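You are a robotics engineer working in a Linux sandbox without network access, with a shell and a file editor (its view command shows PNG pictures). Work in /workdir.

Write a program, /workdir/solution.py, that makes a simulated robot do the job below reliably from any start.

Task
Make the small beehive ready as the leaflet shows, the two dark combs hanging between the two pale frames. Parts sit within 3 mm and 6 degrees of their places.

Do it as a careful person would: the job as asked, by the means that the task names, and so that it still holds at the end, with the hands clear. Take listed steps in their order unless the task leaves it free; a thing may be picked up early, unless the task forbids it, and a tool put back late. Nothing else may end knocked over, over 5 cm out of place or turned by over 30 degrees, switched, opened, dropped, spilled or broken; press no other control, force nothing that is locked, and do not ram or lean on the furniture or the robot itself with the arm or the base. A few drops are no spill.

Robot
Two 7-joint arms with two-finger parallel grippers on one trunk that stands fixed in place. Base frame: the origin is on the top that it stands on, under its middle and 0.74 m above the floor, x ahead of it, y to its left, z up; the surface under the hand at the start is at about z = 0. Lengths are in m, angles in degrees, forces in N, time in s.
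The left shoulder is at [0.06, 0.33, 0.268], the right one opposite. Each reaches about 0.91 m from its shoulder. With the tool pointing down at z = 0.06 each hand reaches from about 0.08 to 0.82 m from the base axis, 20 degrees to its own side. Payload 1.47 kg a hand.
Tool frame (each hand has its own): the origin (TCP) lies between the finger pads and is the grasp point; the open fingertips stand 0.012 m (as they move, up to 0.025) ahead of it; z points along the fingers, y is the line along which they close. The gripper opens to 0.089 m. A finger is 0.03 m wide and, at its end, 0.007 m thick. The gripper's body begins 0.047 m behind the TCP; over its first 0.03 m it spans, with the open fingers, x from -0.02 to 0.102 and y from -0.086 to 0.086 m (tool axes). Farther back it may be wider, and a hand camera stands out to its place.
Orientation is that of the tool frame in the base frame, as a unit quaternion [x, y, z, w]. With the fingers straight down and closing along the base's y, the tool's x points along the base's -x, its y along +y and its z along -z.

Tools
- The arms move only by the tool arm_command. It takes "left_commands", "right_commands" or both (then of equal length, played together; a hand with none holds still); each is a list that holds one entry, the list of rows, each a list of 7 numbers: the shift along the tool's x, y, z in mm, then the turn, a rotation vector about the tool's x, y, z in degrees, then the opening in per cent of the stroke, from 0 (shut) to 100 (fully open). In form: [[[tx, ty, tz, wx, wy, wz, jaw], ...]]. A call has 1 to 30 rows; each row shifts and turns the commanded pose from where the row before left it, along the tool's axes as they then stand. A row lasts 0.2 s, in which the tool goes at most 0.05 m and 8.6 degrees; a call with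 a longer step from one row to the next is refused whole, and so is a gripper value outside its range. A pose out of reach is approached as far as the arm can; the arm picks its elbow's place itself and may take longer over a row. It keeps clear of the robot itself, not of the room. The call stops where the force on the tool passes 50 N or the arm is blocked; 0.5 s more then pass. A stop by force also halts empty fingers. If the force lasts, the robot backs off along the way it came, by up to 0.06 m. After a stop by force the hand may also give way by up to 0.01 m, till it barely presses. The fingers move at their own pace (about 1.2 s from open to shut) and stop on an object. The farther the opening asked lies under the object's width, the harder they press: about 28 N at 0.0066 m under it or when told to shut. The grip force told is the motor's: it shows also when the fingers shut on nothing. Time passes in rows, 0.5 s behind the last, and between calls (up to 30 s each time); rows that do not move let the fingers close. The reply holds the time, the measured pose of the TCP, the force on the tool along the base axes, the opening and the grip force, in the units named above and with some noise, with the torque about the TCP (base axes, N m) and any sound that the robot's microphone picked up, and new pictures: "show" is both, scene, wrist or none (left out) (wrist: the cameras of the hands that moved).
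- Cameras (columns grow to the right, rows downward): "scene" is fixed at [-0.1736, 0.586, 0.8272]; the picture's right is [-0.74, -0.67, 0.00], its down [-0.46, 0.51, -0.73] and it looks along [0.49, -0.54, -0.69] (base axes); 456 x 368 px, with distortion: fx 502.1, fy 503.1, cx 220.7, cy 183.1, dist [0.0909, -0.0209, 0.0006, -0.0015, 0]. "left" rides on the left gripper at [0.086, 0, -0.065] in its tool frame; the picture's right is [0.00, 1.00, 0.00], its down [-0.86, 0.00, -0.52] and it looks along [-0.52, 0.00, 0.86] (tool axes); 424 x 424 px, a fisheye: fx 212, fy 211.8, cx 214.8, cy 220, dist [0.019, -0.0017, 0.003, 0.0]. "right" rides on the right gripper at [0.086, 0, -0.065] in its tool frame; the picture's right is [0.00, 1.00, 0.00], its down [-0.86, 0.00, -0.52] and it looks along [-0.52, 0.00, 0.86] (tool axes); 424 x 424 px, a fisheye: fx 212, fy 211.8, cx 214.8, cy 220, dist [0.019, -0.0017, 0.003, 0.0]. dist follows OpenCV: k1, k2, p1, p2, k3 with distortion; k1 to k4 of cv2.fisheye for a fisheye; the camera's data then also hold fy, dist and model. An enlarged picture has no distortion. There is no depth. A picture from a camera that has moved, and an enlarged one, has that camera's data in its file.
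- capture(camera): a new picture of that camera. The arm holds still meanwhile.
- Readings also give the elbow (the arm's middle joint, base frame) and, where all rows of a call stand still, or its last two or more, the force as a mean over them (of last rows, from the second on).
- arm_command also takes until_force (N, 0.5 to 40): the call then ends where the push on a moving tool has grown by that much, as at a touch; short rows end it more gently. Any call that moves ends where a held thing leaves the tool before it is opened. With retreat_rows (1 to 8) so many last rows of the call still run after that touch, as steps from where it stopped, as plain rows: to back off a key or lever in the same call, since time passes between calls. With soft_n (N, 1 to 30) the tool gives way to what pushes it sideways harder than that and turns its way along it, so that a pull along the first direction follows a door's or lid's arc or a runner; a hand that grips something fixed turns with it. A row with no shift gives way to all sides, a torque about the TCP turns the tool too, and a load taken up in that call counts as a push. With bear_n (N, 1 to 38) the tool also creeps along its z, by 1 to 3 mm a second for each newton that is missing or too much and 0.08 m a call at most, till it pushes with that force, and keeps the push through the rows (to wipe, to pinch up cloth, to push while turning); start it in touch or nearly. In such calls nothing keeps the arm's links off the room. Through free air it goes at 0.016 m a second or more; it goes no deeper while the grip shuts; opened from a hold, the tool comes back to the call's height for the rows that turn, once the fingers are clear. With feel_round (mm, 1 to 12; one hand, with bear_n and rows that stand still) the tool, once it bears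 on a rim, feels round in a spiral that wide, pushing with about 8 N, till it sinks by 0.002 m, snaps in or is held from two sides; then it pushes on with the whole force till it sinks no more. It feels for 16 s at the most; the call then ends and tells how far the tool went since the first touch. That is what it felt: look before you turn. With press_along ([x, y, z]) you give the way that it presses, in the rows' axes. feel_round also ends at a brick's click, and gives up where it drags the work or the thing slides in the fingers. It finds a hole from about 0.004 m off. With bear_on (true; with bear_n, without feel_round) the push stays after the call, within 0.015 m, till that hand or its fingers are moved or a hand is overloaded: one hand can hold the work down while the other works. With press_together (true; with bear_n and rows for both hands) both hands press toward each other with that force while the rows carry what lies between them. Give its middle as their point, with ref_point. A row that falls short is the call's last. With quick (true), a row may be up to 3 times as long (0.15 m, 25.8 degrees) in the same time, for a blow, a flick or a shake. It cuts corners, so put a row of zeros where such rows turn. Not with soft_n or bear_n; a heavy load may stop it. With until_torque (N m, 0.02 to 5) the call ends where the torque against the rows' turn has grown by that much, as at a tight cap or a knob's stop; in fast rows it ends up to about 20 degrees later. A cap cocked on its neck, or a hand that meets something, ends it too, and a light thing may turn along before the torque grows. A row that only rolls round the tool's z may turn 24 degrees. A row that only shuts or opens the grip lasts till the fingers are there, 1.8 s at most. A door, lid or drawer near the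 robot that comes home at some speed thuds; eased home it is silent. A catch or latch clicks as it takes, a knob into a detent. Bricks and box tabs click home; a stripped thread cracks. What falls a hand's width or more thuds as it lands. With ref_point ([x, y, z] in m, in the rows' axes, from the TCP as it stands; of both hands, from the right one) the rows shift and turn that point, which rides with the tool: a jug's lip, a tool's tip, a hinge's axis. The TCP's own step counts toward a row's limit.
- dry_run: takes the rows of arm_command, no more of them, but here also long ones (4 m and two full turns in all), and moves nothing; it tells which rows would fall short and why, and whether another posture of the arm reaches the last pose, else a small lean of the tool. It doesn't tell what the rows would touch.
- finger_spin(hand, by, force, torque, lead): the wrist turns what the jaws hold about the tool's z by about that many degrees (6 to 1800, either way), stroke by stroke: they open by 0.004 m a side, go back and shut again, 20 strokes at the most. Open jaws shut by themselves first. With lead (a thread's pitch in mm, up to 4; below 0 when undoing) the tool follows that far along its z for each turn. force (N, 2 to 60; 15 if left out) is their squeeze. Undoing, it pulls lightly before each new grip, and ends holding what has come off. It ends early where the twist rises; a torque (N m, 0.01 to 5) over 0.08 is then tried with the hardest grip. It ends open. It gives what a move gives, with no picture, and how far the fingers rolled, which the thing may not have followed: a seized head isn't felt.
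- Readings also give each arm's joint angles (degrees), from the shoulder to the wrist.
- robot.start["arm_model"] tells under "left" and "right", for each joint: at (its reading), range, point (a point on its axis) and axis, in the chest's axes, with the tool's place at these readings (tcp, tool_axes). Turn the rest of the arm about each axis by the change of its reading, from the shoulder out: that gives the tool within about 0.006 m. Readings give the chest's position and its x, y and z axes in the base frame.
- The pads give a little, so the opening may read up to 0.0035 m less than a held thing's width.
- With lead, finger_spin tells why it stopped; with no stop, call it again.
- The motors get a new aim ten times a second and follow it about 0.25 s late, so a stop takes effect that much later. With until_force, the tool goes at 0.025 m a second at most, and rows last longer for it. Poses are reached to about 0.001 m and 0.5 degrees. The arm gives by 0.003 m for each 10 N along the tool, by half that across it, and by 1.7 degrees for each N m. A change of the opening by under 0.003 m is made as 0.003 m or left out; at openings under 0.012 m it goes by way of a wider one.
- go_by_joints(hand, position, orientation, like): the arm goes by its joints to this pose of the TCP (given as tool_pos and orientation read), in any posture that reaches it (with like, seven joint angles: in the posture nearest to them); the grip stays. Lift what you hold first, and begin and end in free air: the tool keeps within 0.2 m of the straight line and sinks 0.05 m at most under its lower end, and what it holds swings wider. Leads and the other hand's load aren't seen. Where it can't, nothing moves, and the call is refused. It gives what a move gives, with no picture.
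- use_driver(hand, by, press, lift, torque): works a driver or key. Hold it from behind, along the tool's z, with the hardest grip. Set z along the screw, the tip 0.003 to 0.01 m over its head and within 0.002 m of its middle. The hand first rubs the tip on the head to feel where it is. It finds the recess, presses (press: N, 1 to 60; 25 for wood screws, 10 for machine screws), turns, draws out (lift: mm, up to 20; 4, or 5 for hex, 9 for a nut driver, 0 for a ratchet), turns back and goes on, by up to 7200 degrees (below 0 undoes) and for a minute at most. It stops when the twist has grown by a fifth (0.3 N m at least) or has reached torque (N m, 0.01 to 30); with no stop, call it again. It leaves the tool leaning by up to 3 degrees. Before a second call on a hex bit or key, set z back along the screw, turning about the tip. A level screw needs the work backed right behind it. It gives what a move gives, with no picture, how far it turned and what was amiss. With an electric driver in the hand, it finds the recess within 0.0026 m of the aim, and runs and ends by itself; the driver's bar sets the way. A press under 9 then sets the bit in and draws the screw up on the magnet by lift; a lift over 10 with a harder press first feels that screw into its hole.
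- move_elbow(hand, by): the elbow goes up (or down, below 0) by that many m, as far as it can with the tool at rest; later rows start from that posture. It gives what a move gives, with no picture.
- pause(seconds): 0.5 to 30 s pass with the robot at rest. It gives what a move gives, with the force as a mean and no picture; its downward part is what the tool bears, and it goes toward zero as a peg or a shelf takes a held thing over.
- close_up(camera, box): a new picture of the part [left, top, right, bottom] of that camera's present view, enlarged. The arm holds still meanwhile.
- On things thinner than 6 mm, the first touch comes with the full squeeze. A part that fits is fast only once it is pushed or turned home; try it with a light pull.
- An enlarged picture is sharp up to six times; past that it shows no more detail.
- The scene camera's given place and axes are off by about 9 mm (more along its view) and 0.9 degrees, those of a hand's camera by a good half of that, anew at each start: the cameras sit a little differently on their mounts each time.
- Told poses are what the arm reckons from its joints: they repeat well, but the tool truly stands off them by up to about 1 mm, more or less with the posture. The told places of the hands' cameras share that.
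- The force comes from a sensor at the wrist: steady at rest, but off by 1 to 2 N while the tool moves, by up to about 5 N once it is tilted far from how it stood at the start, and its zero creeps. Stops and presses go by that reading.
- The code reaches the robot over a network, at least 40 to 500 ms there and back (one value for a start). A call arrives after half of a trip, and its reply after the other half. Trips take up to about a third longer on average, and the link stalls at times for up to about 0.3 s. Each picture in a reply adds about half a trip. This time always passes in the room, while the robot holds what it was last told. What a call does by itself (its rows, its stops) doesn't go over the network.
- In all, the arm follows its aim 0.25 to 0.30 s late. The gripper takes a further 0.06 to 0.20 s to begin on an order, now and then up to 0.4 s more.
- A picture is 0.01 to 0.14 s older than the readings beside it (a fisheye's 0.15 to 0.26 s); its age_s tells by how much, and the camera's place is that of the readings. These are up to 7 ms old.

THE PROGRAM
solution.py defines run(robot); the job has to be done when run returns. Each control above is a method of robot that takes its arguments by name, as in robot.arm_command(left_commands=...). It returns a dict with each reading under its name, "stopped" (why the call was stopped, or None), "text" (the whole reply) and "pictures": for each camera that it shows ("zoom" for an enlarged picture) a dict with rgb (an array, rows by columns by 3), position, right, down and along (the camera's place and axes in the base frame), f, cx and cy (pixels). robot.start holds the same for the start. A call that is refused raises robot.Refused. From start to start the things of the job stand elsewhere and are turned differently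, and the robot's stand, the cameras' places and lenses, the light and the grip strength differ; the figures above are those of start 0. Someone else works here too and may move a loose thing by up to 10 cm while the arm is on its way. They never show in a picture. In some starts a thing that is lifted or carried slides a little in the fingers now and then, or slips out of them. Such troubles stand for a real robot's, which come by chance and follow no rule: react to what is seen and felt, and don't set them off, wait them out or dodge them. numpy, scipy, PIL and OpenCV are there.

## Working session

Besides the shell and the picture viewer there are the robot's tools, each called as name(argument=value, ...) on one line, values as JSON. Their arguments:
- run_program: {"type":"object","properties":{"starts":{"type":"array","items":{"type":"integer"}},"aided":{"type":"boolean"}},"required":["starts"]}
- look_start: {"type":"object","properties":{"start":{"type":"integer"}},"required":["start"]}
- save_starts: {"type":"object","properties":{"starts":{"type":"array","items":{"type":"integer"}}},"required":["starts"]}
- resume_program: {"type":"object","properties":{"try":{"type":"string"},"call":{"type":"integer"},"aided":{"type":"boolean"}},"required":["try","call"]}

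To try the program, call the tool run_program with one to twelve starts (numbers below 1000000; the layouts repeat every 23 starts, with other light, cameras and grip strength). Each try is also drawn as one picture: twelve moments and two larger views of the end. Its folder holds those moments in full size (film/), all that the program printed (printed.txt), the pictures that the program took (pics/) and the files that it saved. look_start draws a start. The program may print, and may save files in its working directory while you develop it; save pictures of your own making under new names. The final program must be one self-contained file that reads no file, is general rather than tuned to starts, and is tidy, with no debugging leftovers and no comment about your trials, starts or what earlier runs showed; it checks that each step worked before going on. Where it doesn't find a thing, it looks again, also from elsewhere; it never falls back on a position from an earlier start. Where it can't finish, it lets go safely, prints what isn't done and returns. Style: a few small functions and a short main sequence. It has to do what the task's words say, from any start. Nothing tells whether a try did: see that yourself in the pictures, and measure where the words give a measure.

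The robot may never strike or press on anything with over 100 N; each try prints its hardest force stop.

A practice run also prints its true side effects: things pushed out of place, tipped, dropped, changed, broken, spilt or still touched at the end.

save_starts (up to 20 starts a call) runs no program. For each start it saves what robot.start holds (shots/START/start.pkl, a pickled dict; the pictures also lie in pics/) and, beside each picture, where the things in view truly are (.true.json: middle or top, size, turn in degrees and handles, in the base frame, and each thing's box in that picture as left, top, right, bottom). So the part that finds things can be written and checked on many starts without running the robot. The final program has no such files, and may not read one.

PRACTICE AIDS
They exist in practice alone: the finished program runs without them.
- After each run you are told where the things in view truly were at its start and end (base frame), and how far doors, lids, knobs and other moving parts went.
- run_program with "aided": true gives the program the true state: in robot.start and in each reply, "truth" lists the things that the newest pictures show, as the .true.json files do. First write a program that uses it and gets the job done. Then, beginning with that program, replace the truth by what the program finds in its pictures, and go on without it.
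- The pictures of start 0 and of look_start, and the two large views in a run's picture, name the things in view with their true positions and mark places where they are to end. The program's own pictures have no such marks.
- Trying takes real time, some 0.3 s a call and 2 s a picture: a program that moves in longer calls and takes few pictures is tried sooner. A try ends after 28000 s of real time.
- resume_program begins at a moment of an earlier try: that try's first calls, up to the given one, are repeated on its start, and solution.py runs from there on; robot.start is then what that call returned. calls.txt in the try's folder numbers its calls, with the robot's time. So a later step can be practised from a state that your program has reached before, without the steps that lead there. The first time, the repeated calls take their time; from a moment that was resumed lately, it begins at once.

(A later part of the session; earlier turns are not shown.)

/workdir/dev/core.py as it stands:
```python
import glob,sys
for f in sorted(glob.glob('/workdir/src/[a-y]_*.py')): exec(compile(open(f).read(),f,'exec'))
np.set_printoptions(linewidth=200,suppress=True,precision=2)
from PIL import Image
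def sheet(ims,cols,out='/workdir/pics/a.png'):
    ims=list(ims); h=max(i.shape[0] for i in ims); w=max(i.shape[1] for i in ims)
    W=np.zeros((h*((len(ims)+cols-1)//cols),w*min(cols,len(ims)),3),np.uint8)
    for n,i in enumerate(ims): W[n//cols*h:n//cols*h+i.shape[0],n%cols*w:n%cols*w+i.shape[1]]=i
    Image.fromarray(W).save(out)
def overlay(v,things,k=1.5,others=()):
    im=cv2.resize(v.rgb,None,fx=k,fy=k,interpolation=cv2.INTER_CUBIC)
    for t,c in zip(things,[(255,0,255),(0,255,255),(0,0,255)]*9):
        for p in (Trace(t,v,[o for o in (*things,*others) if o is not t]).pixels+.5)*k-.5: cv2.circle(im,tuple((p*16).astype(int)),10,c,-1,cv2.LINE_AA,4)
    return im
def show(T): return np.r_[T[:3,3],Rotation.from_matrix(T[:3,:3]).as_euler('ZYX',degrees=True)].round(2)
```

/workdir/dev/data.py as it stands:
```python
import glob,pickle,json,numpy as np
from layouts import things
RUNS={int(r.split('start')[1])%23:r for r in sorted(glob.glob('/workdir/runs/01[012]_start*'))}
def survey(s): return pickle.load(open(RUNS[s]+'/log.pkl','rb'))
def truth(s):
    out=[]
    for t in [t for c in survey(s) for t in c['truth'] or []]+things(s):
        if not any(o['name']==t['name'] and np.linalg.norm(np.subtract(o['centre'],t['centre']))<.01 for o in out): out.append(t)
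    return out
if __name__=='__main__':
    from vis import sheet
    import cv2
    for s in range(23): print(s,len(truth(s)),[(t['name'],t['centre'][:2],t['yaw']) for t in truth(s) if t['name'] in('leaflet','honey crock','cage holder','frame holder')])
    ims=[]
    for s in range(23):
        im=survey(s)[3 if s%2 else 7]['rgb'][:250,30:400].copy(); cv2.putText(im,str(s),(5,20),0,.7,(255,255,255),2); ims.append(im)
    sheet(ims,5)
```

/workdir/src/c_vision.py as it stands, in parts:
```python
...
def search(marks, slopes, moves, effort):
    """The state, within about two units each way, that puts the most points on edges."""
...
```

```bash
cd /workdir/dev; grep -E "fit#|find |done" ../runs/033_start110/log.txt | awk '$1>1400 && $1<1665' | cut -c1-190; grep -E "fit#" ../runs/033_start106/log.txt | awk '$1>985 && $1<1000' | cut -c1-190;  head -c 900 ../shots/14/pics/*scene*.true.json; ls ../runs/033_start106 ../runs/033_start106/film
```

```text
1409.4 fit#601* hive [158] share 0.77 d [-0.6 -0.4 -0.5  0.   0.   0.1] at [ 338.5 -218.6    0.1   -9.1    0.     0. ] 
1409.4 fit#602 hive [158] share 0.77 d [-0. -0. -0.  0.  0.  0.] at [ 338.5 -218.7    0.1   -9.1    0.     0. ] 
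1409.4 fit#603* hive [158] share 0.77 d [-0.6 -0.4 -0.5  0.   0.   0.1] at [ 338.5 -218.6    0.1   -9.1    0.     0. ] 
1409.4 fit#604 hive [158] share 0.76 d [ 0. -0. -0.  0.  0.  0.] at [ 338.5 -218.7    0.1   -9.1    0.     0. ] 
1412.7 fit#605* hive [159] share 0.69 d [ 0.1  0.2 -0.1  0.   0.   0. ] at [ 338.6 -218.5    0.    -9.     0.     0. ] 
1412.7 fit#606 hive [159] share 0.69 d [ 0. -0. -0.  0.  0.  0.] at [ 338.6 -218.5    0.    -9.     0.     0. ] 
1412.7 fit#607* hive [159] share 0.69 d [ 0.1  0.2 -0.1  0.   0.   0. ] at [ 338.6 -218.5    0.    -9.     0.     0. ] 
1412.7 fit#608 hive [159] share 0.69 d [-0.  0. -0.  0.  0. -0.] at [ 338.6 -218.5   -0.    -9.     0.     0. ] 
1412.7 fit#609* crown board [158, 159] share 0.50 d [-0.2 -0.6 -3.   1.3 -0.4 -0.3] at [ 338.7 -218.2  152.6   -9.6    1.4    0.5] 
1412.7 fit#610 crown board [158, 159] share 0.50 d [-0.1 -0.  -0.3 -0.1 -0.4  0.1] at [ 338.8 -218.1  152.3   -9.5    1.4    0.8] 
1412.7 fit#611* crown board [158, 159] share 0.84 d [-0.2 -0.3 -5.1 -0.  -1.  -0. ] at [ 338.9 -218.   150.2   -9.3    0.2    1.1] 
1412.7 fit#612 crown board [158, 159] share 0.84 d [-0. -0. -0.  0. -0.  0.] at [ 338.9 -218.   150.2   -9.3    0.2    1.1] 
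1418.3 fit#613* hive [160] share 0.67 d [-0.4  0.1 -0.2  0.   0.  -0. ] at [ 338.2 -218.4   -0.2   -9.1    0.     0. ] 
1418.3 fit#614 hive [160] share 0.67 d [-0.  0. -0.  0.  0. -0.] at [ 338.2 -218.4   -0.2   -9.1    0.     0. ] 
1418.3 fit#615* hive [160] share 0.67 d [-0.4  0.1 -0.2  0.   0.  -0. ] at [ 338.2 -218.4   -0.2   -9.1    0.     0. ] 
1418.3 fit#616 hive [160] share 0.67 d [ 0.  0. -0.  0.  0.  0.] at [ 338.2 -218.3   -0.2   -9.     0.     0. ] 
1418.3 fit#617* crown board [160] share 0.85 d [ 0.   0.4 -0.4  0.   0.   0. ] at [ 338.9 -218.4  128.3   -8.7   -0.2    0. ] 
1418.3 fit#618 crown board [160] share 0.85 d [ 0.  0. -0.  0. -0.  0.] at [ 338.9 -218.3  128.3   -8.7   -0.2    0. ] 
1418.3 fit#619* crown board [160] share 0.85 d [ 0.1  0.4 -0.4  0.   0.   0. ] at [ 338.9 -218.3  128.3   -8.7   -0.2    0. ] 
1418.3 fit#620 crown board [160] share 0.85 d [-0.  0.  0. -0.  0. -0.] at [ 338.8 -218.3  128.3   -8.7   -0.2    0. ] 
1434.2 fit#621* hive [161] share 0.73 d [-0.3  0.4  0.3  0.   0.   0. ] at [ 337.8 -218.     0.1   -9.     0.     0. ] 
1434.2 fit#622 hive [161] share 0.73 d [-0.1  0.1  0.   0.   0.  -0. ] at [ 337.8 -218.     0.1   -9.     0.     0. ] 
1434.2 fit#623* hive [161] share 0.74 d [-0.4  0.4  0.3  0.   0.   0. ] at [ 337.8 -218.     0.1   -9.     0.     0. ] 
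1434.2 fit#624 hive [161] share 0.74 d [ 0. -0.  0.  0.  0.  0.] at [ 337.8 -218.     0.1   -9.     0.     0. ] 
1436.4 fit#625* crown board [162] share 0.72 d [-0.4  1.   1.7  0.8  1.3 -0.3] at [ 337.1 -216.8  114.1   -9.4    1.5    0.6] 
1436.4 fit#626 crown board [162] share 0.82 d [-0.3 -0.6  1.4 -0.1  0.7  0.2] at [ 336.7 -217.5  115.5   -9.1    2.1    0.4] 
1436.4 fit#627* crown board [162] share 0.89 d [-0.6 -0.1  3.8  0.3  2.2 -0.1] at [ 336.7 -218.   116.2   -9.1    2.3   -0. ] 
1436.4 fit#628 crown board [162] share 0.90 d [-0. -0.  0.  0. -0.  0.] at [ 336.7 -218.   116.2   -9.1    2.3   -0. ] 
1436.4 done crown board [-1.1  0.3  3.2  0.4  2.1 -0.1]
1446.3 fit#629* feed bung [163] share 0.75 d [ 0.8 -0.4 -1.6 -0.   0.   1.3] at [ 273.2 -751.4   -1.7   -0.3    0.    -0. ] 
1450.9 fit#630* feed bung [164] share 0.69 d [ 0.1  0.1  0.9  0.  -0.  -0. ] at [ 273.4 -751.3   -0.9   -0.3    0.     0. ] 
1450.9 fit#631 feed bung [164] share 0.70 d [-0.  -0.   0.1  0.   0.  -0.1] at [ 273.3 -751.4   -0.8   -0.4    0.     0. ] 
1450.9 fit#632* feed bung [164] share 0.70 d [ 0.1  0.1  1.   0.   0.  -1.3] at [ 273.3 -751.4   -0.8   -1.6    0.     0. ] 
1450.9 fit#633 feed bung [164] share 0.70 d [-0. -0.  0.  0. -0. -0.] at [ 273.3 -751.4   -0.8   -1.7    0.     0. ] 
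1450.9 fit#634* feed bung [163, 164] share 0.55 d [-0.4 -0.   0.4  0.   0.2  0. ] at [ 272.9 -751.4   -0.3   -0.4    0.2    0. ] 
1450.9 fit#635 feed bung [163, 164] share 0.56 d [-0. -0.  0.  0.  0.  0.] at [ 272.8 -751.4   -0.3   -0.3    0.2    0. ] 
1450.9 fit#636* feed bung [163, 164] share 0.56 d [-0.4 -0.   0.5  0.   0.2 -0.2] at [ 272.8 -751.4   -0.3   -0.6    0.2    0. ] 
1450.9 fit#637 feed bung [163, 164] share 0.56 d [ 0.  0.  0. -0.  0.  0.] at [ 272.8 -751.4   -0.3   -0.6    0.2    0. ] 
1465.9 fit#638* hive [165] share 0.74 d [ 0.3 -0.4  0.2  0.   0.  -0.1] at [ 338.1 -218.4    0.3   -9.1    0.     0. ] 
1465.9 fit#639 hive [165] share 0.74 d [ 0. -0.  0.  0.  0. -0.] at [ 338.1 -218.4    0.3   -9.1    0.     0. ] 
1465.9 fit#640* hive [165] share 0.72 d [ 0.3 -0.4  0.2  0.   0.  -0.1] at [ 338.1 -218.4    0.2   -9.1    0.     0. ] 
1465.9 fit#641 hive [165] share 0.73 d [ 0. -0.  0.  0.  0. -0.] at [ 338.1 -218.4    0.2   -9.1    0.     0. ] 
1469.1 fit#642* crown board [166] share 0.87 d [-0.3 -0.1  0.5  0.   0.   0.1] at [ 336.8 -218.   116.2   -9.2    2.1    0.4] 
1469.1 fit#643 crown board [166] share 0.87 d [-0. -0.  0. -0.  0.  0.] at [ 336.8 -218.   116.2   -9.2    2.1    0.4] 
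1469.1 fit#644* crown board [166] share 0.87 d [-0.3 -0.1  0.5  0.   0.   0.1] at [ 336.8 -218.   116.2   -9.2    2.1    0.4] 
1469.1 fit#645 crown board [166] share 0.87 d [ 0. -0.  0. -0.  0. -0.] at [ 336.8 -218.   116.2   -9.2    2.1    0.4] 
1469.1 fit#646* feed bung [165, 166] share 0.72 d [ 1.5  0.2  0.5  0.2 -0.2  0. ] at [ 417.1 -228.9  156.    80.7   -0.7    2.5] 
1469.1 fit#647 feed bung [165, 166] share 0.72 d [ 0.1  0.  -0.1  0.  -0.1  0. ] at [ 417.2 -228.8  155.9   80.7   -0.8    2.5] 
1469.1 fit#648* feed bung [165, 166] share 0.72 d [ 1.6  0.2  0.3  0.1 -0.4  0. ] at [ 417.2 -228.7  155.8   80.7   -0.9    2.5] 
1469.1 fit#649 feed bung [165, 166] share 0.72 d [ 0.  0. -0.  0. -0.  0.] at [ 417.2 -228.7  155.8   80.7   -0.9    2.5] 
1474.4 fit#650* crown board [167] share 0.78 d [ 0.1 -0.3  0.4  0.  -0.   0.1] at [ 336.9 -218.3  116.7   -9.     2.1    0.4] 
1474.4 fit#651 crown board [167] share 0.77 d [-0. -0.  0. -0. -0.  0.] at [ 336.9 -218.3  116.7   -9.     2.1    0.4] 
1474.4 fit#652* crown board [167] share 0.79 d [ 0.1 -0.4  0.5  0.  -0.   0.2] at [ 336.9 -218.4  116.7   -9.     2.1    0.4] 
1474.4 fit#653 crown board [167] share 0.76 d [-0. -0.  0. -0. -0.  0.] at [ 336.9 -218.4  116.7   -9.     2.1    0.4] 
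1474.4 fit#654* feed bung [167] share 0.73 d [ 0.2 -0.   0.1  0.1  0.1  0. ] at [ 419.  -231.5  128.2   81.1   -0.4    2.2] 
1474.4 fit#655 feed bung [167] share 0.72 d [ 0. -0.  0.  0. -0.  0.] at [ 419.  -231.5  128.2   81.1   -0.4    2.2] 
1474.4 fit#656* feed bung [167] share 0.72 d [ 0.2 -0.   0.1  0.   0.1  0. ] at [ 419.  -231.5  128.2   81.1   -0.4    2.2] 
1474.4 fit#657 feed bung [167] share 0.72 d [ 0. -0. -0.  0. -0.  0.] at [ 419.  -231.5  128.2   81.1   -0.5    2.2] 
1487.1 fit#658* hive [168] share 0.76 d [-0.1 -0.1 -0.1  0.   0.   0. ] at [ 338.1 -218.5    0.2   -9.1    0.     0. ] 
1487.1 fit#659 hive [168] share 0.76 d [-0.  0. -0.  0.  0.  0.] at [ 338.  -218.5    0.2   -9.1    0.     0. ] 
1487.1 fit#660* hive [168] share 0.76 d [-0.1 -0.1 -0.   0.   0.   0. ] at [ 338.  -218.5    0.2   -9.1    0.     0. ] 
1487.1 fit#661 hive [168] share 0.75 d [-0.  0. -0.  0.  0.  0.] at [ 338.  -218.5    0.2   -9.1    0.     0. ] 
1489.3 fit#662* feed bung [169] share 0.77 d [ 0.5 -0.2 -0.8 -0.5  0.1  0.1] at [ 417.9 -231.5  113.1   81.     0.1    2.1] 
1489.3 fit#663 feed bung [169] share 0.78 d [ 0.   0.1 -0.1 -0.   0.   0. ] at [ 417.9 -231.4  113.    81.1    0.1    2.1] 
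1489.3 fit#664* feed bung [169] share 0.77 d [ 0.6 -0.1 -1.  -0.5  0.  -0.2] at [ 417.9 -231.4  112.9   80.8    0.1    2. ] 
1489.3 fit#665 feed bung [169] share 0.77 d [ 0.  0. -0. -0. -0. -0.] at [ 417.9 -231.4  112.9   80.7    0.1    2. ] 
1489.3 done feed bung [-0.1 -0.6 -1.  -0.   0.6  0.1]
1497.6 fit#666* queen cage [170] share 0.71 d [-2.   0.6 -1.  -0.   0.3  1.6] at [ 165.5 -373.8   -1.4    5.3    0.3    0. ] 
1501.2 fit#667* queen cage [171] share 0.73 d [ 0.4 -0.2  0.9  0.1 -0.  -0. ] at [ 165.9 -373.9   -0.5    5.3    0.2    0.1] 
1501.2 fit#668 queen cage [171] share 0.73 d [ 0.3 -0.1  0.1  0.  -0.  -0. ] at [ 166.2 -374.    -0.3    5.3    0.2    0.1] 
1501.2 fit#669* queen cage [171] share 0.74 d [ 0.7 -0.3  1.   0.  -0.   0.3] at [ 166.2 -374.1   -0.3    5.6    0.2    0. ] 
1501.2 fit#670 queen cage [171] share 0.74 d [ 0.1 -0.   0.   0.  -0.  -0. ] at [ 166.3 -374.1   -0.3    5.6    0.2    0. ] 
1501.2 fit#671* queen cage [170, 171] share 0.68 d [ 0.7 -0.3  0.3 -0.  -0.   0. ] at [ 166.9 -374.4   -0.     5.4    0.2    0. ] 
1501.2 fit#672 queen cage [170, 171] share 0.69 d [ 0.1 -0.   0.1  0.  -0.   0.1] at [ 167.  -374.4    0.     5.5    0.2    0.1] 
1501.2 fit#673* queen cage [170, 171] share 0.69 d [ 0.9 -0.5  0.4 -0.1 -0.1  2.5] at [ 167.1 -374.5    0.1    7.8    0.1   -0.1] 
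1501.2 fit#674 queen cage [170, 171] share 0.70 d [ 0.  -0.   0.  -0.  -0.   0.1] at [ 167.1 -374.6    0.1    7.9    0.1   -0.1] 
1516.0 fit#675* hive [172] share 0.76 d [ 0.2 -0.4 -0.3  0.   0.   0.1] at [ 338.2 -218.9   -0.1   -9.     0.     0. ] 
1516.0 fit#676 hive [172] share 0.76 d [-0. -0. -0.  0.  0. -0.] at [ 338.2 -219.    -0.1   -9.1    0.     0. ] 
1516.0 fit#677* hive [172] share 0.76 d [ 0.2 -0.5 -0.4  0.   0.   0.1] at [ 338.2 -219.    -0.2   -9.1    0.     0. ] 
1516.0 fit#678 hive [172] share 0.76 d [-0. -0. -0.  0.  0.  0.] at [ 338.2 -219.    -0.2   -9.     0.     0. ] 
1519.3 fit#679* crown board [173] share 0.69 d [-0.4  0.8  0.2 -0.   0.  -0.1] at [ 336.6 -218.1  116.5   -9.     2.1    0.4] 
1519.3 fit#680 crown board [173] share 0.69 d [-0.  0.  0. -0. -0. -0.] at [ 336.6 -218.1  116.5   -9.     2.1    0.4] 
1519.3 fit#681* crown board [173] share 0.69 d [-0.4  0.8  0.3 -0.   0.  -0.1] at [ 336.6 -218.1  116.6   -9.     2.1    0.4] 
1519.3 fit#682 crown board [173] share 0.69 d [-0.  0.  0. -0.  0. -0.] at [ 336.5 -218.   116.6   -9.     2.1    0.4] 
1519.3 fit#683* queen cage [172, 173] share 0.80 d [ 0.2 -0.5 -2.1  0.2 -0.2  0. ] at [ 305.  -213.4  153.1  140.8   -1.8    0.8] 
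1519.3 fit#684 queen cage [172, 173] share 0.79 d [ 0.2 -0.  -0.1  0.   0.  -0. ] at [ 305.  -213.6  153.   140.8   -1.8    0.7] 
1519.3 fit#685* queen cage [172, 173] share 0.82 d [ 0.9 -0.5 -2.3  0.3 -0.1 -0. ] at [ 305.3 -213.9  152.9  140.8   -1.9    0.6] 
1519.3 fit#686 queen cage [172, 173] share 0.80 d [ 0.  -0.  -0.   0.  -0.1 -0. ] at [ 305.3 -213.9  152.9  140.8   -1.8    0.6] 
1525.3 fit#687* crown board [174] share 0.67 d [-0.3  0.6  0.1  0.   0.   0. ] at [ 336.3 -217.5  116.7   -9.     2.1    0.4] 
1525.3 fit#688 crown board [174] share 0.67 d [-0.  0.  0.  0.  0.  0.] at [ 336.3 -217.5  116.7   -9.     2.1    0.4] 
1525.3 fit#689* crown board [174] share 0.67 d [-0.3  0.6  0.2  0.   0.   0.1] at [ 336.3 -217.5  116.7   -8.9    2.1    0.4] 
1525.3 fit#690 crown board [174] share 0.67 d [-0.  0.  0. -0. -0. -0.] at [ 336.2 -217.4  116.7   -8.9    2.1    0.4] 
1525.3 fit#691* queen cage [174] share 0.82 d [-0.1  0.1 -0.2  0.  -0.1  0. ] at [ 307.3 -213.4  132.7  140.8   -1.7    0.8] 
1525.3 fit#692 queen cage [174] share 0.80 d [-0. -0.  0.  0.  0.  0.] at [ 307.3 -213.3  132.7  140.8   -1.7    0.8] 
1525.3 fit#693* queen cage [174] share 0.80 d [-0.1  0.1 -0.3  0.  -0.1  0. ] at [ 307.3 -213.4  132.7  140.8   -1.7    0.8] 
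1525.3 fit#694 queen cage [174] share 0.81 d [-0. -0.  0. -0.  0.  0.] at [ 307.3 -213.3  132.7  140.8   -1.8    0.8] 
1554.6 fit#695* hive [175] share 0.77 d [ 0.3  1.  -0.2  0.   0.  -0.2] at [ 338.5 -218.    -0.3   -9.3    0.     0. ] 
1554.6 fit#696 hive [175] share 0.80 d [ 0.   0.3 -0.   0.   0.  -0.1] at [ 338.5 -217.6   -0.3   -9.4    0.     0. ] 
1554.6 fit#697* hive [175] share 0.80 d [ 0.3  1.4 -0.1  0.   0.  -0.3] at [ 338.5 -217.6   -0.2   -9.4    0.     0. ] 
1554.6 fit#698 hive [175] share 0.80 d [-0.   0.1 -0.   0.   0.  -0. ] at [ 338.5 -217.5   -0.2   -9.4    0.     0. ] 
1556.8 fit#699* queen cage [176] share 0.13 d [-1.2  0.  -0.6 -0.1 -0.5  0. ] at [ 303.7 -210.8   84.1  140.7   -1.5    0.4] 
1556.8 fit#700 queen cage [176] share 0.15 d [-0.1 -0.  -0.  -0.   0.   0. ] at [ 303.6 -210.8   84.1  140.7   -1.5    0.5] 
1556.8 fit#701* queen cage [176] share 0.80 d [-0.5 -2.6 -5.5 -0.2 -1.8  0.2] at [ 305.1 -213.4   79.1  140.9   -0.5   -0.3] 
1556.8 fit#702 queen cage [176] share 0.80 d [ 0.1 -0.1 -0.1 -0.  -0.   0. ] at [ 305.1 -213.6   79.   140.9   -0.5   -0.3] 
1617.2 fit#703* hive [184, 186, 185, 180] share 0.74 d [ 0.   0.4  0.6  0.   0.  -0.1] at [ 338.6 -217.2    0.3   -9.5    0.     0. ] 
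1617.2 fit#704 hive [184, 186, 185, 180] share 0.73 d [-0.   0.   0.1  0.   0.   0. ] at [ 338.5 -217.2    0.3   -9.5    0.     0. ] 
1617.2 fit#705* hive [184, 186, 185, 180] share 0.73 d [ 0.   0.5  0.8  0.   0.  -0.1] at [ 338.6 -217.2    0.5   -9.5    0.     0. ] 
1617.2 fit#706 hive [184, 186, 185, 180] share 0.73 d [0. 0. 0. 0. 0. 0.] at [ 338.6 -217.1    0.6   -9.5    0.     0. ] 
1617.2 fit#707* roof [183, 182, 184, 186] share 0.81 d [-0.1  0.2 -0.2  0.   0.  -0.1] at [ 404.6 -606.1   -0.8   89.1    0.     0. ] 
1617.2 fit#708 roof [183, 182, 184, 186] share 0.81 d [-0.  0. -0.  0.  0.  0.] at [ 404.6 -606.1   -0.8   89.1    0.     0. ] 
1617.2 fit#709* roof [183, 182, 184, 186] share 0.81 d [-0.1  0.2 -0.3  0.   0.  -0. ] at [ 404.6 -606.1   -0.9   89.1    0.     0. ] 
1617.2 fit#710 roof [183, 182, 184, 186] share 0.81 d [-0. -0. -0.  0.  0. -0.] at [ 404.6 -606.1   -0.9   89.1    0.     0. ] 
1617.2 fit#711* cage stand [182, 183, 184, 186] share 0.70 d [-0.3  0.3  0.1  0.   0.  -0.2] at [ 234.4 -694.    -0.8  -90.4    0.     0. ] 
1617.2 fit#712 cage stand [182, 183, 184, 186] share 0.70 d [-0.  0.  0.  0.  0. -0.] at [ 234.4 -694.    -0.7  -90.5    0.     0. ] 
1617.2 fit#713* cage stand [182, 183, 184, 186] share 0.70 d [-0.3  0.4  0.3  0.   0.  -0.2] at [ 234.4 -694.    -0.6  -90.5    0.     0. ] 
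1617.2 fit#714 cage stand [182, 183, 184, 186] share 0.70 d [0. 0. 0. 0. 0. 0.] at [ 234.4 -694.    -0.6  -90.5    0.     0. ] 
1617.2 hunt fit#715 queen cage [186, 184, 185, 181, 180] near [ 305. -214.   32.] share 0.51 (array([ 315., -204.,  142.]), 'tilt 140') true ([0.306, -0.215, 0.106], 0)
1658.7 hunt fit#716 queen cage [187, 188, 189] near [ 305. -213.  107.] share 0.69 (array([ 306., -214.,  107.]), 'tilt 0') true ([0.306, -0.215, 0.106], 0)
 995.4 fit#451* hive [126] share 0.43 d [ 0.5  0.4 -1.2  0.   0.   0. ] at [ 298.8   43.    -1.8 -175.9    0.     0. ] 
 995.4 fit#452 hive [126] share 0.44 d [ 0.2  0.2 -0.1  0.   0.   0. ] at [ 299.    43.3   -1.9 -175.9    0.     0. ] 
 995.4 fit#453* hive [126] share 0.45 d [ 0.7  0.7 -1.5  0.   0.   0.1] at [ 299.    43.4   -2.2 -175.9    0.     0. ] 
 995.4 fit#454 hive [126] share 0.44 d [-0.  -0.  -0.1  0.   0.  -0. ] at [ 299.    43.4   -2.2 -175.9    0.     0. ] 
 997.1 fit#455* entrance slide [127] share 0.45 d [ 0.4  1.1 -0.9 -1.8 -0.6  0.1] at [ 334.7  114.7    9.  -175.8    0.4    1.8] 
 997.1 fit#456 entrance slide [127] share 0.44 d [ 0.  -0.  -0.1 -0.1 -0.   0. ] at [ 334.7  114.7    8.9 -175.8    0.4    1.9] 
 997.1 fit#457* entrance slide [127] share 0.77 d [ 0.4  0.3 -8.2 -0.4 -0.7  0.5] at [ 334.8  114.7    1.5 -175.4    0.7    0.4] 
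 997.1 fit#458 entrance slide [127] share 0.75 d [ 0.  -0.1 -0.2 -0.  -0.   0.1] at [ 334.8  114.6    1.3 -175.3    0.7    0.4] 
{"time_s": 0.0, "things": [{"name": "hive box", "centre": [0.298, 0.058, 0.06], "size": [0.246, 0.165, 0.12], "yaw": -176.0, "tilt": 0, "foot_top_z": [0.0, 0.12], "box": [219, 81, 310, 173]}, {"name": "foundation frame", "centre": [0.263, 0.336, 0.062], "size": [0.018, 0.114, 0.088], "yaw": -114.0, "tilt": 0, "foot_top_z": [0.018, 0.106], "box": [196, 181, 226, 240]}, {"name": "comb frame", "centre": [0.296, 0.409, 0.062], "size": [0.02, 0.114, 0.088], "yaw": -114.0, "tilt": 0, "foot_top_z": [0.018, 0.106], "box": [161, 193, 191, 254]}, {"name": "comb frame", "centre": [0.247, 0.299, 0.062], "size": [0.02, 0.114, 0.088], "yaw": -114.0, "tilt": 0, "foot_top_z": [0.018, 0.106], "box": [212, 174, 244, 233]}, {"name": "foundation frame", "centre": [0.28, 0.372, 0.062], "size": [0.018, 0.114, 0.088], "yaw": -114.0, "tilt": 0, "foot_top_z": [0.018, 0.106], "box": [179, 186, 208, 247]}, {"name"../runs/033_start106:
calls.txt
film
film.png
log.pkl
log.txt
pics
printed.txt
solution.py

../runs/033_start106/film:
00_0s.png
01_37s.png
02_86s.png
03_156s.png
04_225s.png
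05_313s.png
06_483s.png
07_678s.png
08_912s.png
09_1078s.png
10_1263s.png
11_1453s.png
```

```bash
cd /workdir/dev; K=1.3 C=3 python3 logs.py 33 106 v7 v8 v9 v10 v11 v6
```

```text
(no output)
```

View /workdir/pics/a.png

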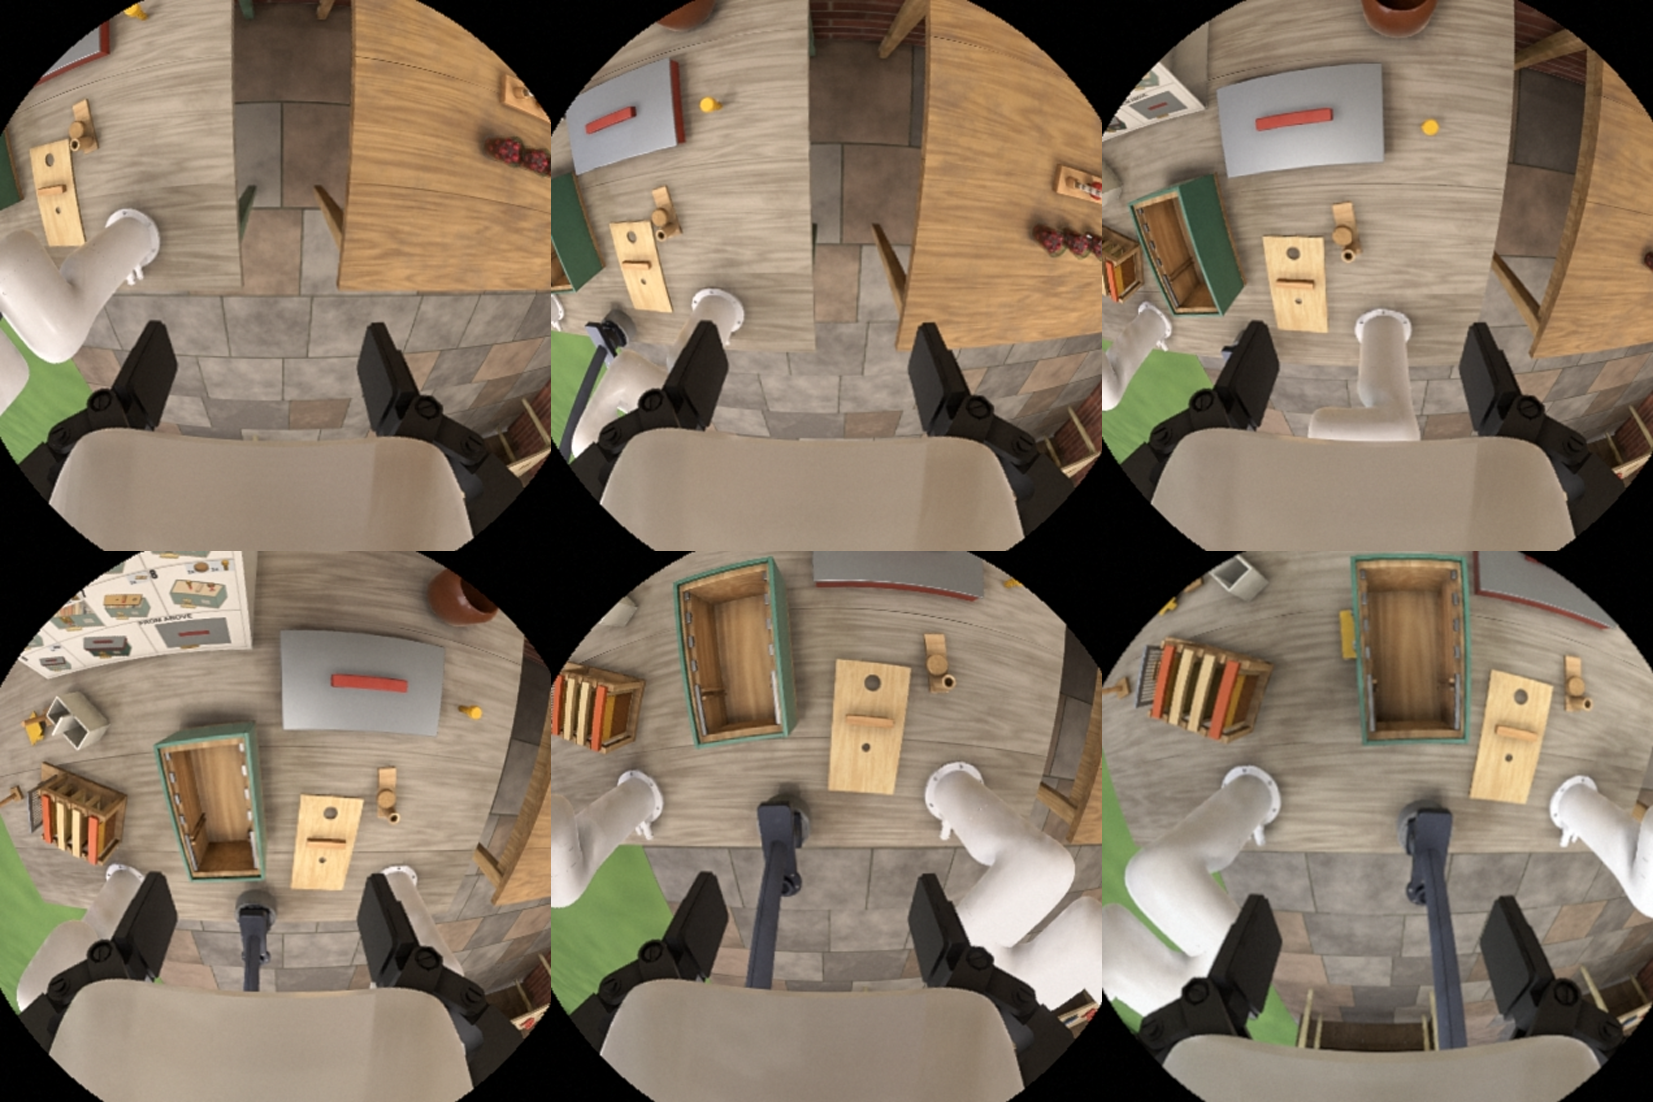

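```bash
cd /workdir/dev; grep -E "fit#" ../runs/033_start106/log.txt | awk '$1<100' | cut -c1-220; grep -E "fit#" ../runs/033_start106/log.txt | awk '$1>560 && $1<625' | cut -c1-170; ./lg 33 106 590 640 | cut -c1-170
```

```text
  73.8 fit#0* hive [12] share 0.51 d [-0.   4.9 -1.2  0.3 -0.2  0.1] at [ 298.4   48.2   -1.3 -176.6    0.2   -0.3] 
  73.8 fit#1* hive [13] share 0.58 d [ -4.8   1.3 -12.5  -0.5  -0.3   0.3] at [ 293.9   43.7  -12.4 -176.5    0.3    0.6] 
  73.8 fit#2* hive [14] share 0.47 d [ 2.  -6.  -2.2 -0.2  0.8  0.1] at [ 299.4   36.7   -2.2 -176.6   -0.8    0.2] 
  73.8 fit#3* hive [12] share 0.42 d [ 0.3  4.7 -4.4 -0.   0.4  0.2] at [298.   47.7  -4.4   3.4   0.4   0. ] 
  73.8 fit#4* hive [13] share 0.45 d [-8.6  2.2 -3.  -0.7 -0.3  0.2] at [289.8  44.4  -3.2   3.5  -0.3  -0.7] 
  73.8 fit#5* hive [14] share 0.53 d [1.9 4.2 0.5 0.1 0.7 0.2] at [299.4  47.4   0.5   3.5   0.7   0.2] 
  73.8 fit#6 hive [12, 13, 14, 7, 8, 9, 10, 11] share 0.45 d [ 0.5 -0.6  0.   0.   0.   0.1] at [ 299.    42.5    0.  -176.4    0.     0. ] [ 2.4  0.4 -7.8 -0.2  0.5 -0.1]
  97.4 fit#7* hive [15] share 0.74 d [ 0.6  1.1  0.8  0.1 -0.1 -0.5] at [ 299.5   43.7    0.8 -176.9    0.1   -0.1] 
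  97.4 fit#8* hive [16] share 0.74 d [-0.6  1.2  0.6  0.3  0.3 -0.5] at [ 297.9   44.     0.6 -176.9   -0.3   -0.3] 
  97.4 fit#9* hive [17] share 0.78 d [-0.1 -0.1  0.6 -0.3  0.  -0.5] at [ 298.7   42.1    0.7 -177.    -0.1    0.3] 
  97.4 fit#10* hive [15] share 0.55 d [ 0.4  1.4  0.6  0.4 -0.2 -0.4] at [299.6  44.3   0.7   3.2  -0.2   0.4] 
  97.4 fit#11* hive [16] share 0.53 d [-0.7  1.2  0.6  0.3  0.2 -0.5] at [298.1  44.    0.7   3.    0.2   0.3] 
  97.4 fit#12* hive [17] share 0.59 d [-0.4 -0.2  0.6 -0.4  0.1 -0.5] at [298.6  41.9   0.5   3.1   0.2  -0.4] 
  97.4 fit#13 hive [15, 16, 17, 2, 3, 4, 5, 6] share 0.71 d [ 0.1 -0.   0.   0.   0.   0.4] at [ 299.    43.1    0.  -176.5    0.     0. ] [-0.5 -0.3  0.5  0.1  0.1 -0.4]
  97.4 fit#14* hive [6, 11, 5, 10] share 0.54 d [ 0.6  0.2 -0.7  0.   0.  -0.1] at [ 299.6   43.3   -0.7 -176.6    0.     0. ] 
  97.4 fit#15 hive [6, 11, 5, 10] share 0.54 d [ 0.  -0.  -0.1  0.   0.  -0. ] at [ 299.6   43.2   -0.8 -176.6    0.     0. ] 
  97.4 fit#16* hive [6, 11, 5, 10] share 0.54 d [ 0.8  0.  -2.4  0.   0.   0. ] at [ 299.8   43.1   -2.4 -176.5    0.     0. ] 
  97.4 fit#17 hive [6, 11, 5, 10] share 0.55 d [-0.5  0.  -0.   0.   0.  -0.1] at [ 299.4   43.2   -2.4 -176.6    0.     0. ] 
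 561.6 fit#338* hive [82] share 0.76 d [-0.   0.  -0.4  0.   0.   0. ] at [ 298.7   43.    -0.3 -176.5    0.     0. ] 
 561.6 fit#339 hive [82] share 0.76 d [ 0. -0. -0.  0.  0. -0.] at [ 298.7   43.    -0.3 -176.5    0.     0. ] 
 561.6 fit#340* hive [82] share 0.76 d [-0.   0.  -0.4  0.   0.   0. ] at [ 298.7   43.    -0.3 -176.5    0.     0. ] 
 561.6 fit#341 hive [82] share 0.76 d [-0.  0. -0.  0.  0.  0.] at [ 298.7   43.    -0.3 -176.5    0.     0. ] 
 563.2 fit#342* pale frame [83] share 0.81 d [0.2 0.1 0.6 0.6 0.2 0.5] at [ 383.6   48.7   22.8 -176.    -0.1   -0.7] 
 563.2 fit#343 pale frame [83] share 0.82 d [-0.   0.   0.1  0.   0.   0. ] at [ 383.6   48.8   22.9 -176.    -0.1   -0.7] 
 563.2 fit#344* pale frame [83] share 0.78 d [0.  0.7 2.4 1.7 0.3 0.6] at [ 383.3   50.1   24.6 -175.9   -0.2   -1.7] 
 563.2 fit#345 pale frame [83] share 0.82 d [-0.   0.   0.1  0.   0.  -0. ] at [ 383.3   50.2   24.6 -175.9   -0.2   -1.7] 
 581.6 fit#346* entrance slide [84] share 0.89 d [-0.1 -0.1  0.6  0.8 -0.  -0.7] at [499.2 489.1   2.9 -53.9   0.6  71.5] 
 584.8 fit#347* entrance slide [85] share 0.87 d [ 0.2  0.   0.3 -0.3  0.  -0. ] at [499.5 489.1   3.  -54.    0.3  71.2] 
 584.8 fit#348 entrance slide [85] share 0.88 d [ 0.  -0.   0.  -0.1 -0.   0. ] at [499.5 489.1   3.  -53.9   0.3  71.2] 
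 584.8 fit#349* entrance slide [85] share 0.90 d [ 0.2  0.   0.3 -0.5  0.   0. ] at [499.4 489.1   3.  -53.9   0.2  71.2] 
 584.8 fit#350 entrance slide [85] share 0.89 d [ 0.  -0.  -0.  -0.1  0.1 -0. ] at [499.4 489.1   2.9 -53.9   0.2  71.1] 
 584.8 fit#351* entrance slide [84, 85] share 0.88 d [-0.1 -0.1 -0.1 -0.2  0.1  0.1] at [499.3 489.1   2.8 -53.9   0.2  71. ] 
 584.8 fit#352 entrance slide [84, 85] share 0.88 d [-0.  -0.  -0.  -0.1  0.1  0. ] at [499.3 489.1   2.7 -53.8   0.1  70.9] 
 584.8 fit#353* entrance slide [84, 85] share 0.88 d [-0.1 -0.1 -0.2 -0.4  0.2  0.1] at [499.3 489.1   2.7 -53.8   0.1  70.9] 
 584.8 fit#354 entrance slide [84, 85] share 0.88 d [ 0.  0.  0.  0. -0.  0.] at [499.3 489.1   2.7 -53.8   0.1  70.9] 
 596.8 fit#355* entrance slide [86] share 0.66 d [ 0.7  0.1  0.4  0.1 -0.1  0. ] at [499.1 489.9 158.9 -53.7   0.   70.8] 
 596.8 fit#356 entrance slide [86] share 0.65 d [ 0.1  0.  -0.  -0.  -0.1  0. ] at [499.1 489.9 158.8 -53.7   0.   70.7] 
 596.8 fit#357* entrance slide [86] share 0.64 d [ 0.7  0.3  0.3  0.1 -0.3  0.4] at [499.  489.9 158.7 -53.4  -0.1  70.6] 
 596.8 fit#358 entrance slide [86] share 0.70 d [ 0.  -0.  -0.   0.  -0.1  0. ] at [499.  489.9 158.6 -53.4  -0.1  70.5] 
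 608.2 fit#359* entrance slide [87] share 0.76 d [ 2.4 10.4 -5.7 -0.2  0.3  0.1] at [382.   59.5 245.    0.1   0.3  50.2] 
 610.9 fit#360* entrance slide [88] share 0.73 d [ 0.4  0.   0.3 -0.2  0.   0.1] at [382.3  59.5 245.2   0.2   0.3  50. ] 
 610.9 fit#361 entrance slide [88] share 0.71 d [-0.   0.1  0.   0.   0.1 -0. ] at [382.3  59.6 245.2   0.2   0.5  50. ] 
 610.9 fit#362* entrance slide [88] share 0.72 d [ 0.4  0.2  0.3 -0.3  0.1  0.1] at [382.3  59.6 245.2   0.2   0.4  49.9] 
 610.9 fit#363 entrance slide [88] share 0.72 d [-0.  -0.1 -0.   0.1  0.1 -0. ] at [382.3  59.6 245.2   0.2   0.5  50. ] 
 610.9 fit#364* entrance slide [87, 88] share 0.64 d [-0.1 -0.5 -0.2  0.3 -0.2  0.3] at [382.1  59.2 245.2   0.5   0.2  50.3] 
 610.9 fit#365 entrance slide [87, 88] share 0.65 d [-0.  -0.2 -0.   0.1  0.   0. ] at [382.1  59.  245.2   0.5   0.2  50.4] 
 610.9 fit#366* entrance slide [87, 88] share 0.66 d [-0.1 -0.9 -0.2  0.5 -0.2  0.3] at [382.1  58.8 245.2   0.5   0.3  50.4] 
 610.9 fit#367 entrance slide [87, 88] share 0.66 d [-0.  -0.1 -0.   0.  -0.1  0.1] at [382.   58.7 245.2   0.6   0.2  50.4] 
 590.7 l ar 1 [466. 466.2 24.4 36.3 0.2 -179.9] gap 50.0 F [0. -0.3 1.1] 
 592.7 l ar 7 [466.5 466.4 47.8 36.3 0.2 -179.9] gap 50.0 F [0.1 -0.1 0.5] 
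 595.7 l ar 12 [467. 466.5 180.6 36.3 0.2 -179.9] gap 50.0 F [-0.1 -0.1 0.4] 
 599.9 l go 0 [379.6 19.5 284.8 89.9 20.5 180.] gap 50.0 F [-0.2 0. 0.3] [37 -16 0 128 20 56 118] 
 601.8 r ar 1 [150.7 -799.5 400.2 0.1 -0. -179.8] gap 19.6 F [0.4 -0.3 0.2] 
 604.9 r go 0 [465.8 -462.8 351.7 -35.7 2.2 -145.9] gap 19.6 F [1.1 0. 0.] [-28 -12 -7 115 33 80 -5] 
 607.2 r go 0 [379.1 -90.7 313.5 -89.7 60.3 -179.6] gap 19.6 F [0.6 0. -1.1] [10 -27 -1 145 66 69 69] 
 609.8 r ar 3 [382.9 -44.2 288.8 -90.3 60.1 179.2] gap 19.6 F [0.6 -0.1 -1.] 
 612.7 r ar 1 [383. -31.5 280.5 -90.1 60.6 179.2] gap 19.6 F [1.1 0. -0.7] 
 615.0 r ar 9 4 [383.1 -16.8 272.4 -90.3 60.6 179.4] gap 19.6 F [1.1 -0.7 -0.8] STOP row 9 (right hand): touch (hand on the other arm)
 615.0 TROUBLE the fingers met something
 616.0 r ar 1 [383. -16.8 272.4 -90.3 60.6 179.4] gap 25.6 F [0.9 -0.2 -0.9] 
 618.6 r ar 6 [383.5 -68.1 301.7 -90.3 60.6 179.4] gap 25.6 F [0.5 -0.2 -0.8] 
 620.5 l ar 6 [380.6 21.4 308. 90.4 20.4 -179.8] gap 50.0 F [-0.1 0. 0.2] 
 621.3 l ar 1 [380.5 21.2 308.9 90.4 20.4 -179.8] gap 50.0 F [-0.1 -0.1 0.3] 
 621.3 -- put_aside left
 623.7 r go 0 [480.8 -449.5 343.8 -34.4 1.7 -146.] gap 25.6 F [0.6 0.2 -0.5] [-32 -11 -1 116 35 79 -6] 
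 626.1 r go 0 [149.3 -800. 400. 0.1 -0.1 179.9] gap 25.6 F [0.8 0. 0.2] [-64 2 -15 86 1 92 -80] 
 629.0 l go 0 [456.2 461.5 182.3 35.7 -0. -179.9] gap 50.0 F [-0.1 0. 0.6] [-13 -7 -5 132 -1 54 18] 
 635.2 l ar 28 4 [456.4 461. 45.2 35.7 -0. -179.9] gap 50.0 F [-0.1 0.2 0.9] 
```

```bash
cd /workdir/dev; ./lg 33 106 50 76 | cut -c1-150;  K=1.3 C=3 python3 logs.py 33 106 0 1 2 7 8 9
```

```text
 50.1 r go 0 [429. -366.4 418.3 0.1 -0. -179.7] gap 88.7 F [0.2 0. 0.] [-7 -18 1 104 0 94 -6] 
 52.5 r go 0 [149.6 -800. 400.1 0.1 0.1 -179.9] gap 88.7 F [0.2 0.3 -0.1] [-66 2 -14 86 0 92 -80] 
 52.5 find hive share 0.49 [298.2 43. -0.2 -176.7 0. 0.] 3.0s
 52.5 find leaflet share 0.63 [654.2 189. -0.8 -93.3 0. 0.] 2.7s
 61.6 r go 0 [519.9 -425. 340.4 -21.2 0.1 -179.7] gap 88.7 F [0. 0.2 0.1] [-29 -2 16 101 1 81 9] 
 64.2 r go 0 [310.4 41.3 280.3 -42.1 0.1 180.] gap 88.7 F [0.3 0.1 -0.1] [50 -6 6 115 1 71 98] 
 68.9 r go 0 [308.3 64.9 239.7 57.8 -0.1 179.8] gap 88.7 F [0. -0.1 0.1] [51 -1 7 116 0 65 0] 
 72.8 r go 0 [285.6 58. 279.2 157.9 -0.1 -180.] gap 88.7 F [-0.2 -0.2 0.1] [53 -6 7 115 1 71 -99] 
```

View /workdir/pics/a.png

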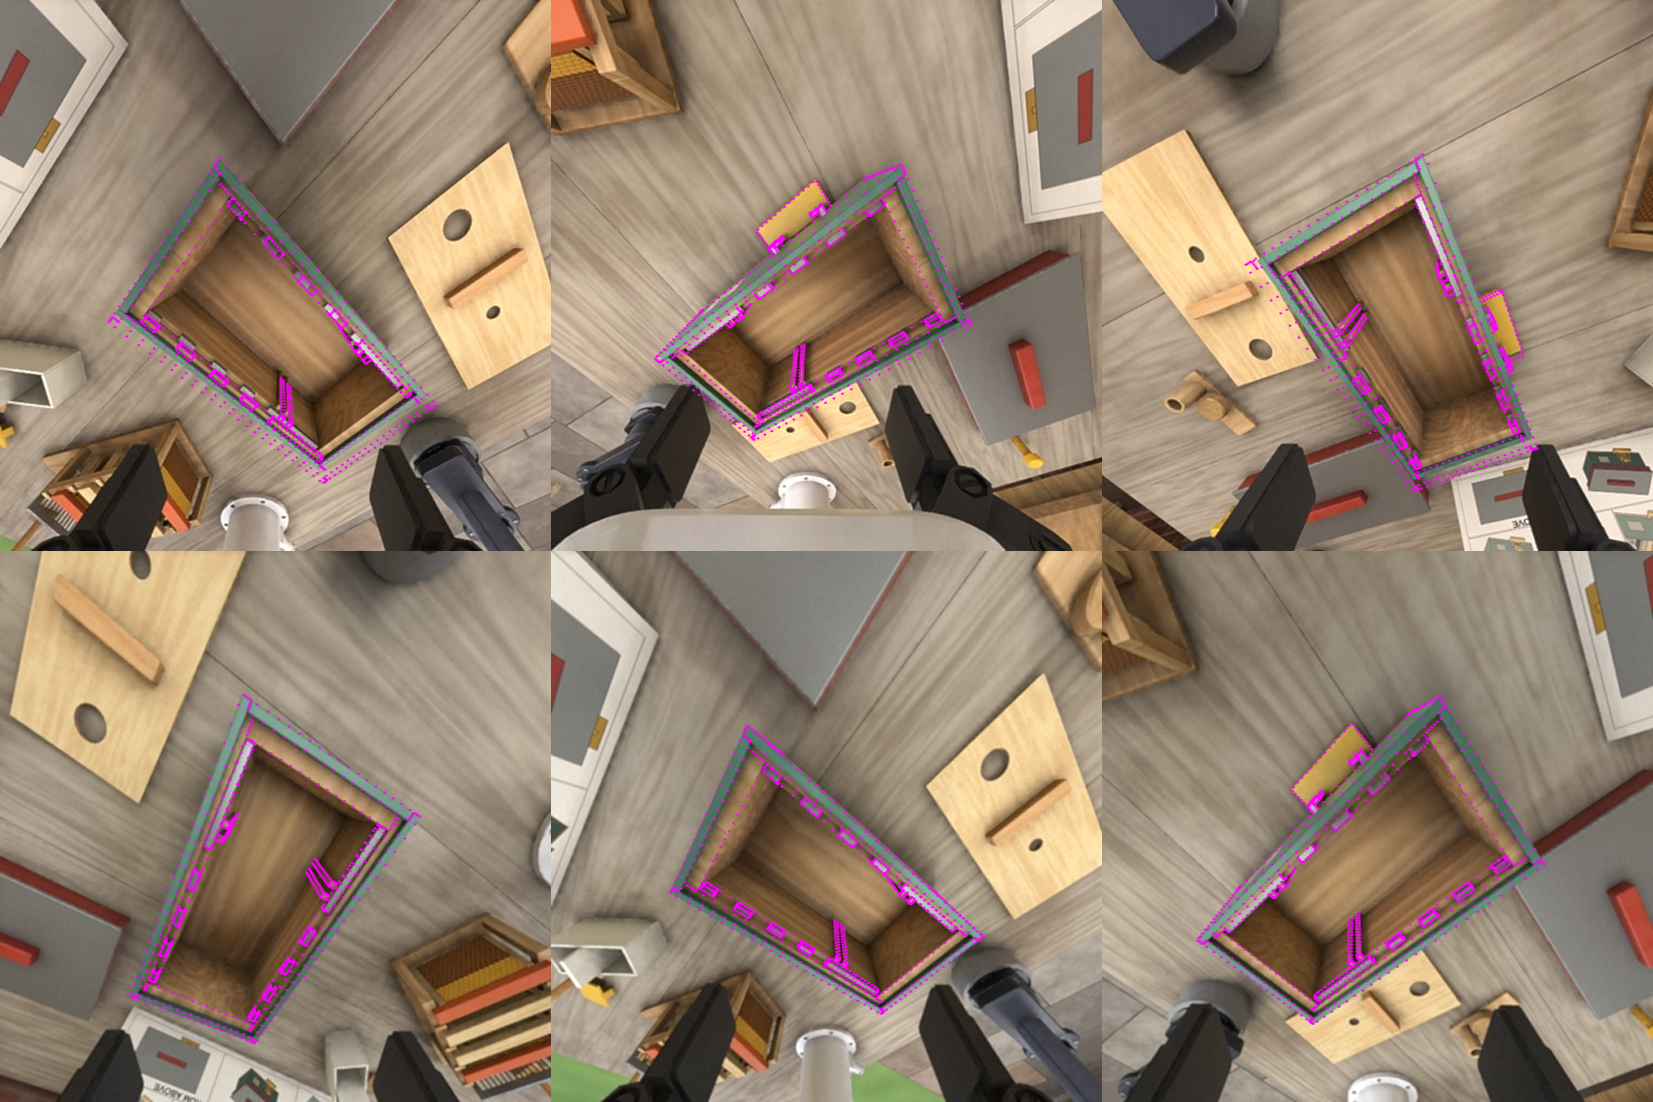

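```bash
cd /workdir/dev; cat > /tmp/t.py <<'E'
import glob,re,numpy as np
np.set_printoptions(linewidth=200,suppress=True,precision=2)
M={}
for f in sorted(glob.glob('/workdir/runs/0[23]*/log.txt')):
    s=int(f.split('start')[1].split('/')[0])
    k=0
    for l in open(f):
        m=re.search(r'fit#\d+ hive \[(\d+(, \d+){4,})\] share (\S+) .*\] \[([^\]]*)\]\s*$',l)
        if m: M[s,k]=[float(m[3]),*map(float,m[4].split())]; k+=1
A=np.array(list(M.values())); print(len(A),A.mean(0),A.std(0),abs(A).max(0))
for k,v in sorted(M.items(),key=lambda kv:kv[1][0])[:8]: print(k,v)
for k,v in sorted(M.items(),key=lambda kv:-abs(kv[1][3]))[:5]: print(k,v)
E
./py /tmp/t.py; cat t_cal.py
```

```text
134 [ 0.7  -0.08 -0.04 -0.78 -0.04 -0.03  0.01] [0.05 3.02 3.09 6.04 0.33 0.34 0.34] [ 0.78  7.9   9.   13.7   0.9   1.1   0.9 ]
(106, 0) [0.45, 2.4, 0.4, -7.8, -0.2, 0.5, -0.1]
(40, 1) [0.47, 1.2, 0.5, -0.3, 0.1, -0.0, -0.3]
(40, 0) [0.52, -2.5, -4.8, -10.8, -0.7, 0.3, -0.2]
(6, 1) [0.6, -2.7, 4.7, 0.6, 0.1, 0.3, 0.8]
(7, 1) [0.6, -1.6, -4.0, 2.2, -0.2, -0.2, 0.7]
(22, 0) [0.61, 0.7, 2.9, -9.8, 0.1, 0.4, -0.1]
(55, 1) [0.61, 3.0, -2.3, -2.6, 0.1, -0.1, 0.3]
(51, 0) [0.63, -3.6, 1.5, -3.8, -0.4, -0.4, -0.5]
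(56, 1) [0.74, -3.9, 3.2, -13.7, -0.1, 0.3, -0.3]
(8, 1) [0.73, -2.6, 1.7, -12.8, 0.2, -0.8, 0.5]
(49, 1) [0.69, -0.5, -0.7, -12.7, -0.2, -0.5, 0.1]
(45, 1) [0.66, 3.5, -3.7, 12.1, 0.5, -0.5, 0.6]
(44, 0) [0.74, 2.4, 3.4, 11.6, 0.2, 0.6, -0.3]
from logs import *
from data import truth
r=sys.argv[1]
_fit=fit
def fit(*a,**k):
    q=_fit(*a,**k); print('%.2f'%q,end=' '); return q
import core; core.fit=fit
for s in sys.argv[2:]:
    L=load(r,s); tr=[t for t in truth(int(s)%23) if t['name']=='hive box'][0]
    T=shift(tr['centre'][0]*1000,tr['centre'][1]*1000)@turn('z',tr['yaw'])@shift(0,14.5)
    for arm in('left','right'):
        cam=Camera(); V=[mkview(L,n,0,0,cam) for n,v in enumerate(L['views'][:18]) if v['arm']==arm]
        wide=[v for v in V if v.fisheye is not None]; cam.table=table_colour(wide)
        h=Thing('hive',HIVE,L['fits'][0]['T0'])
        calibrate(cam,h,[v for v in V if v.fisheye is None],wide)
        print(s,arm,between(T,h.T)[[0,1,5]],between(np.eye(4),cam.mount))
```

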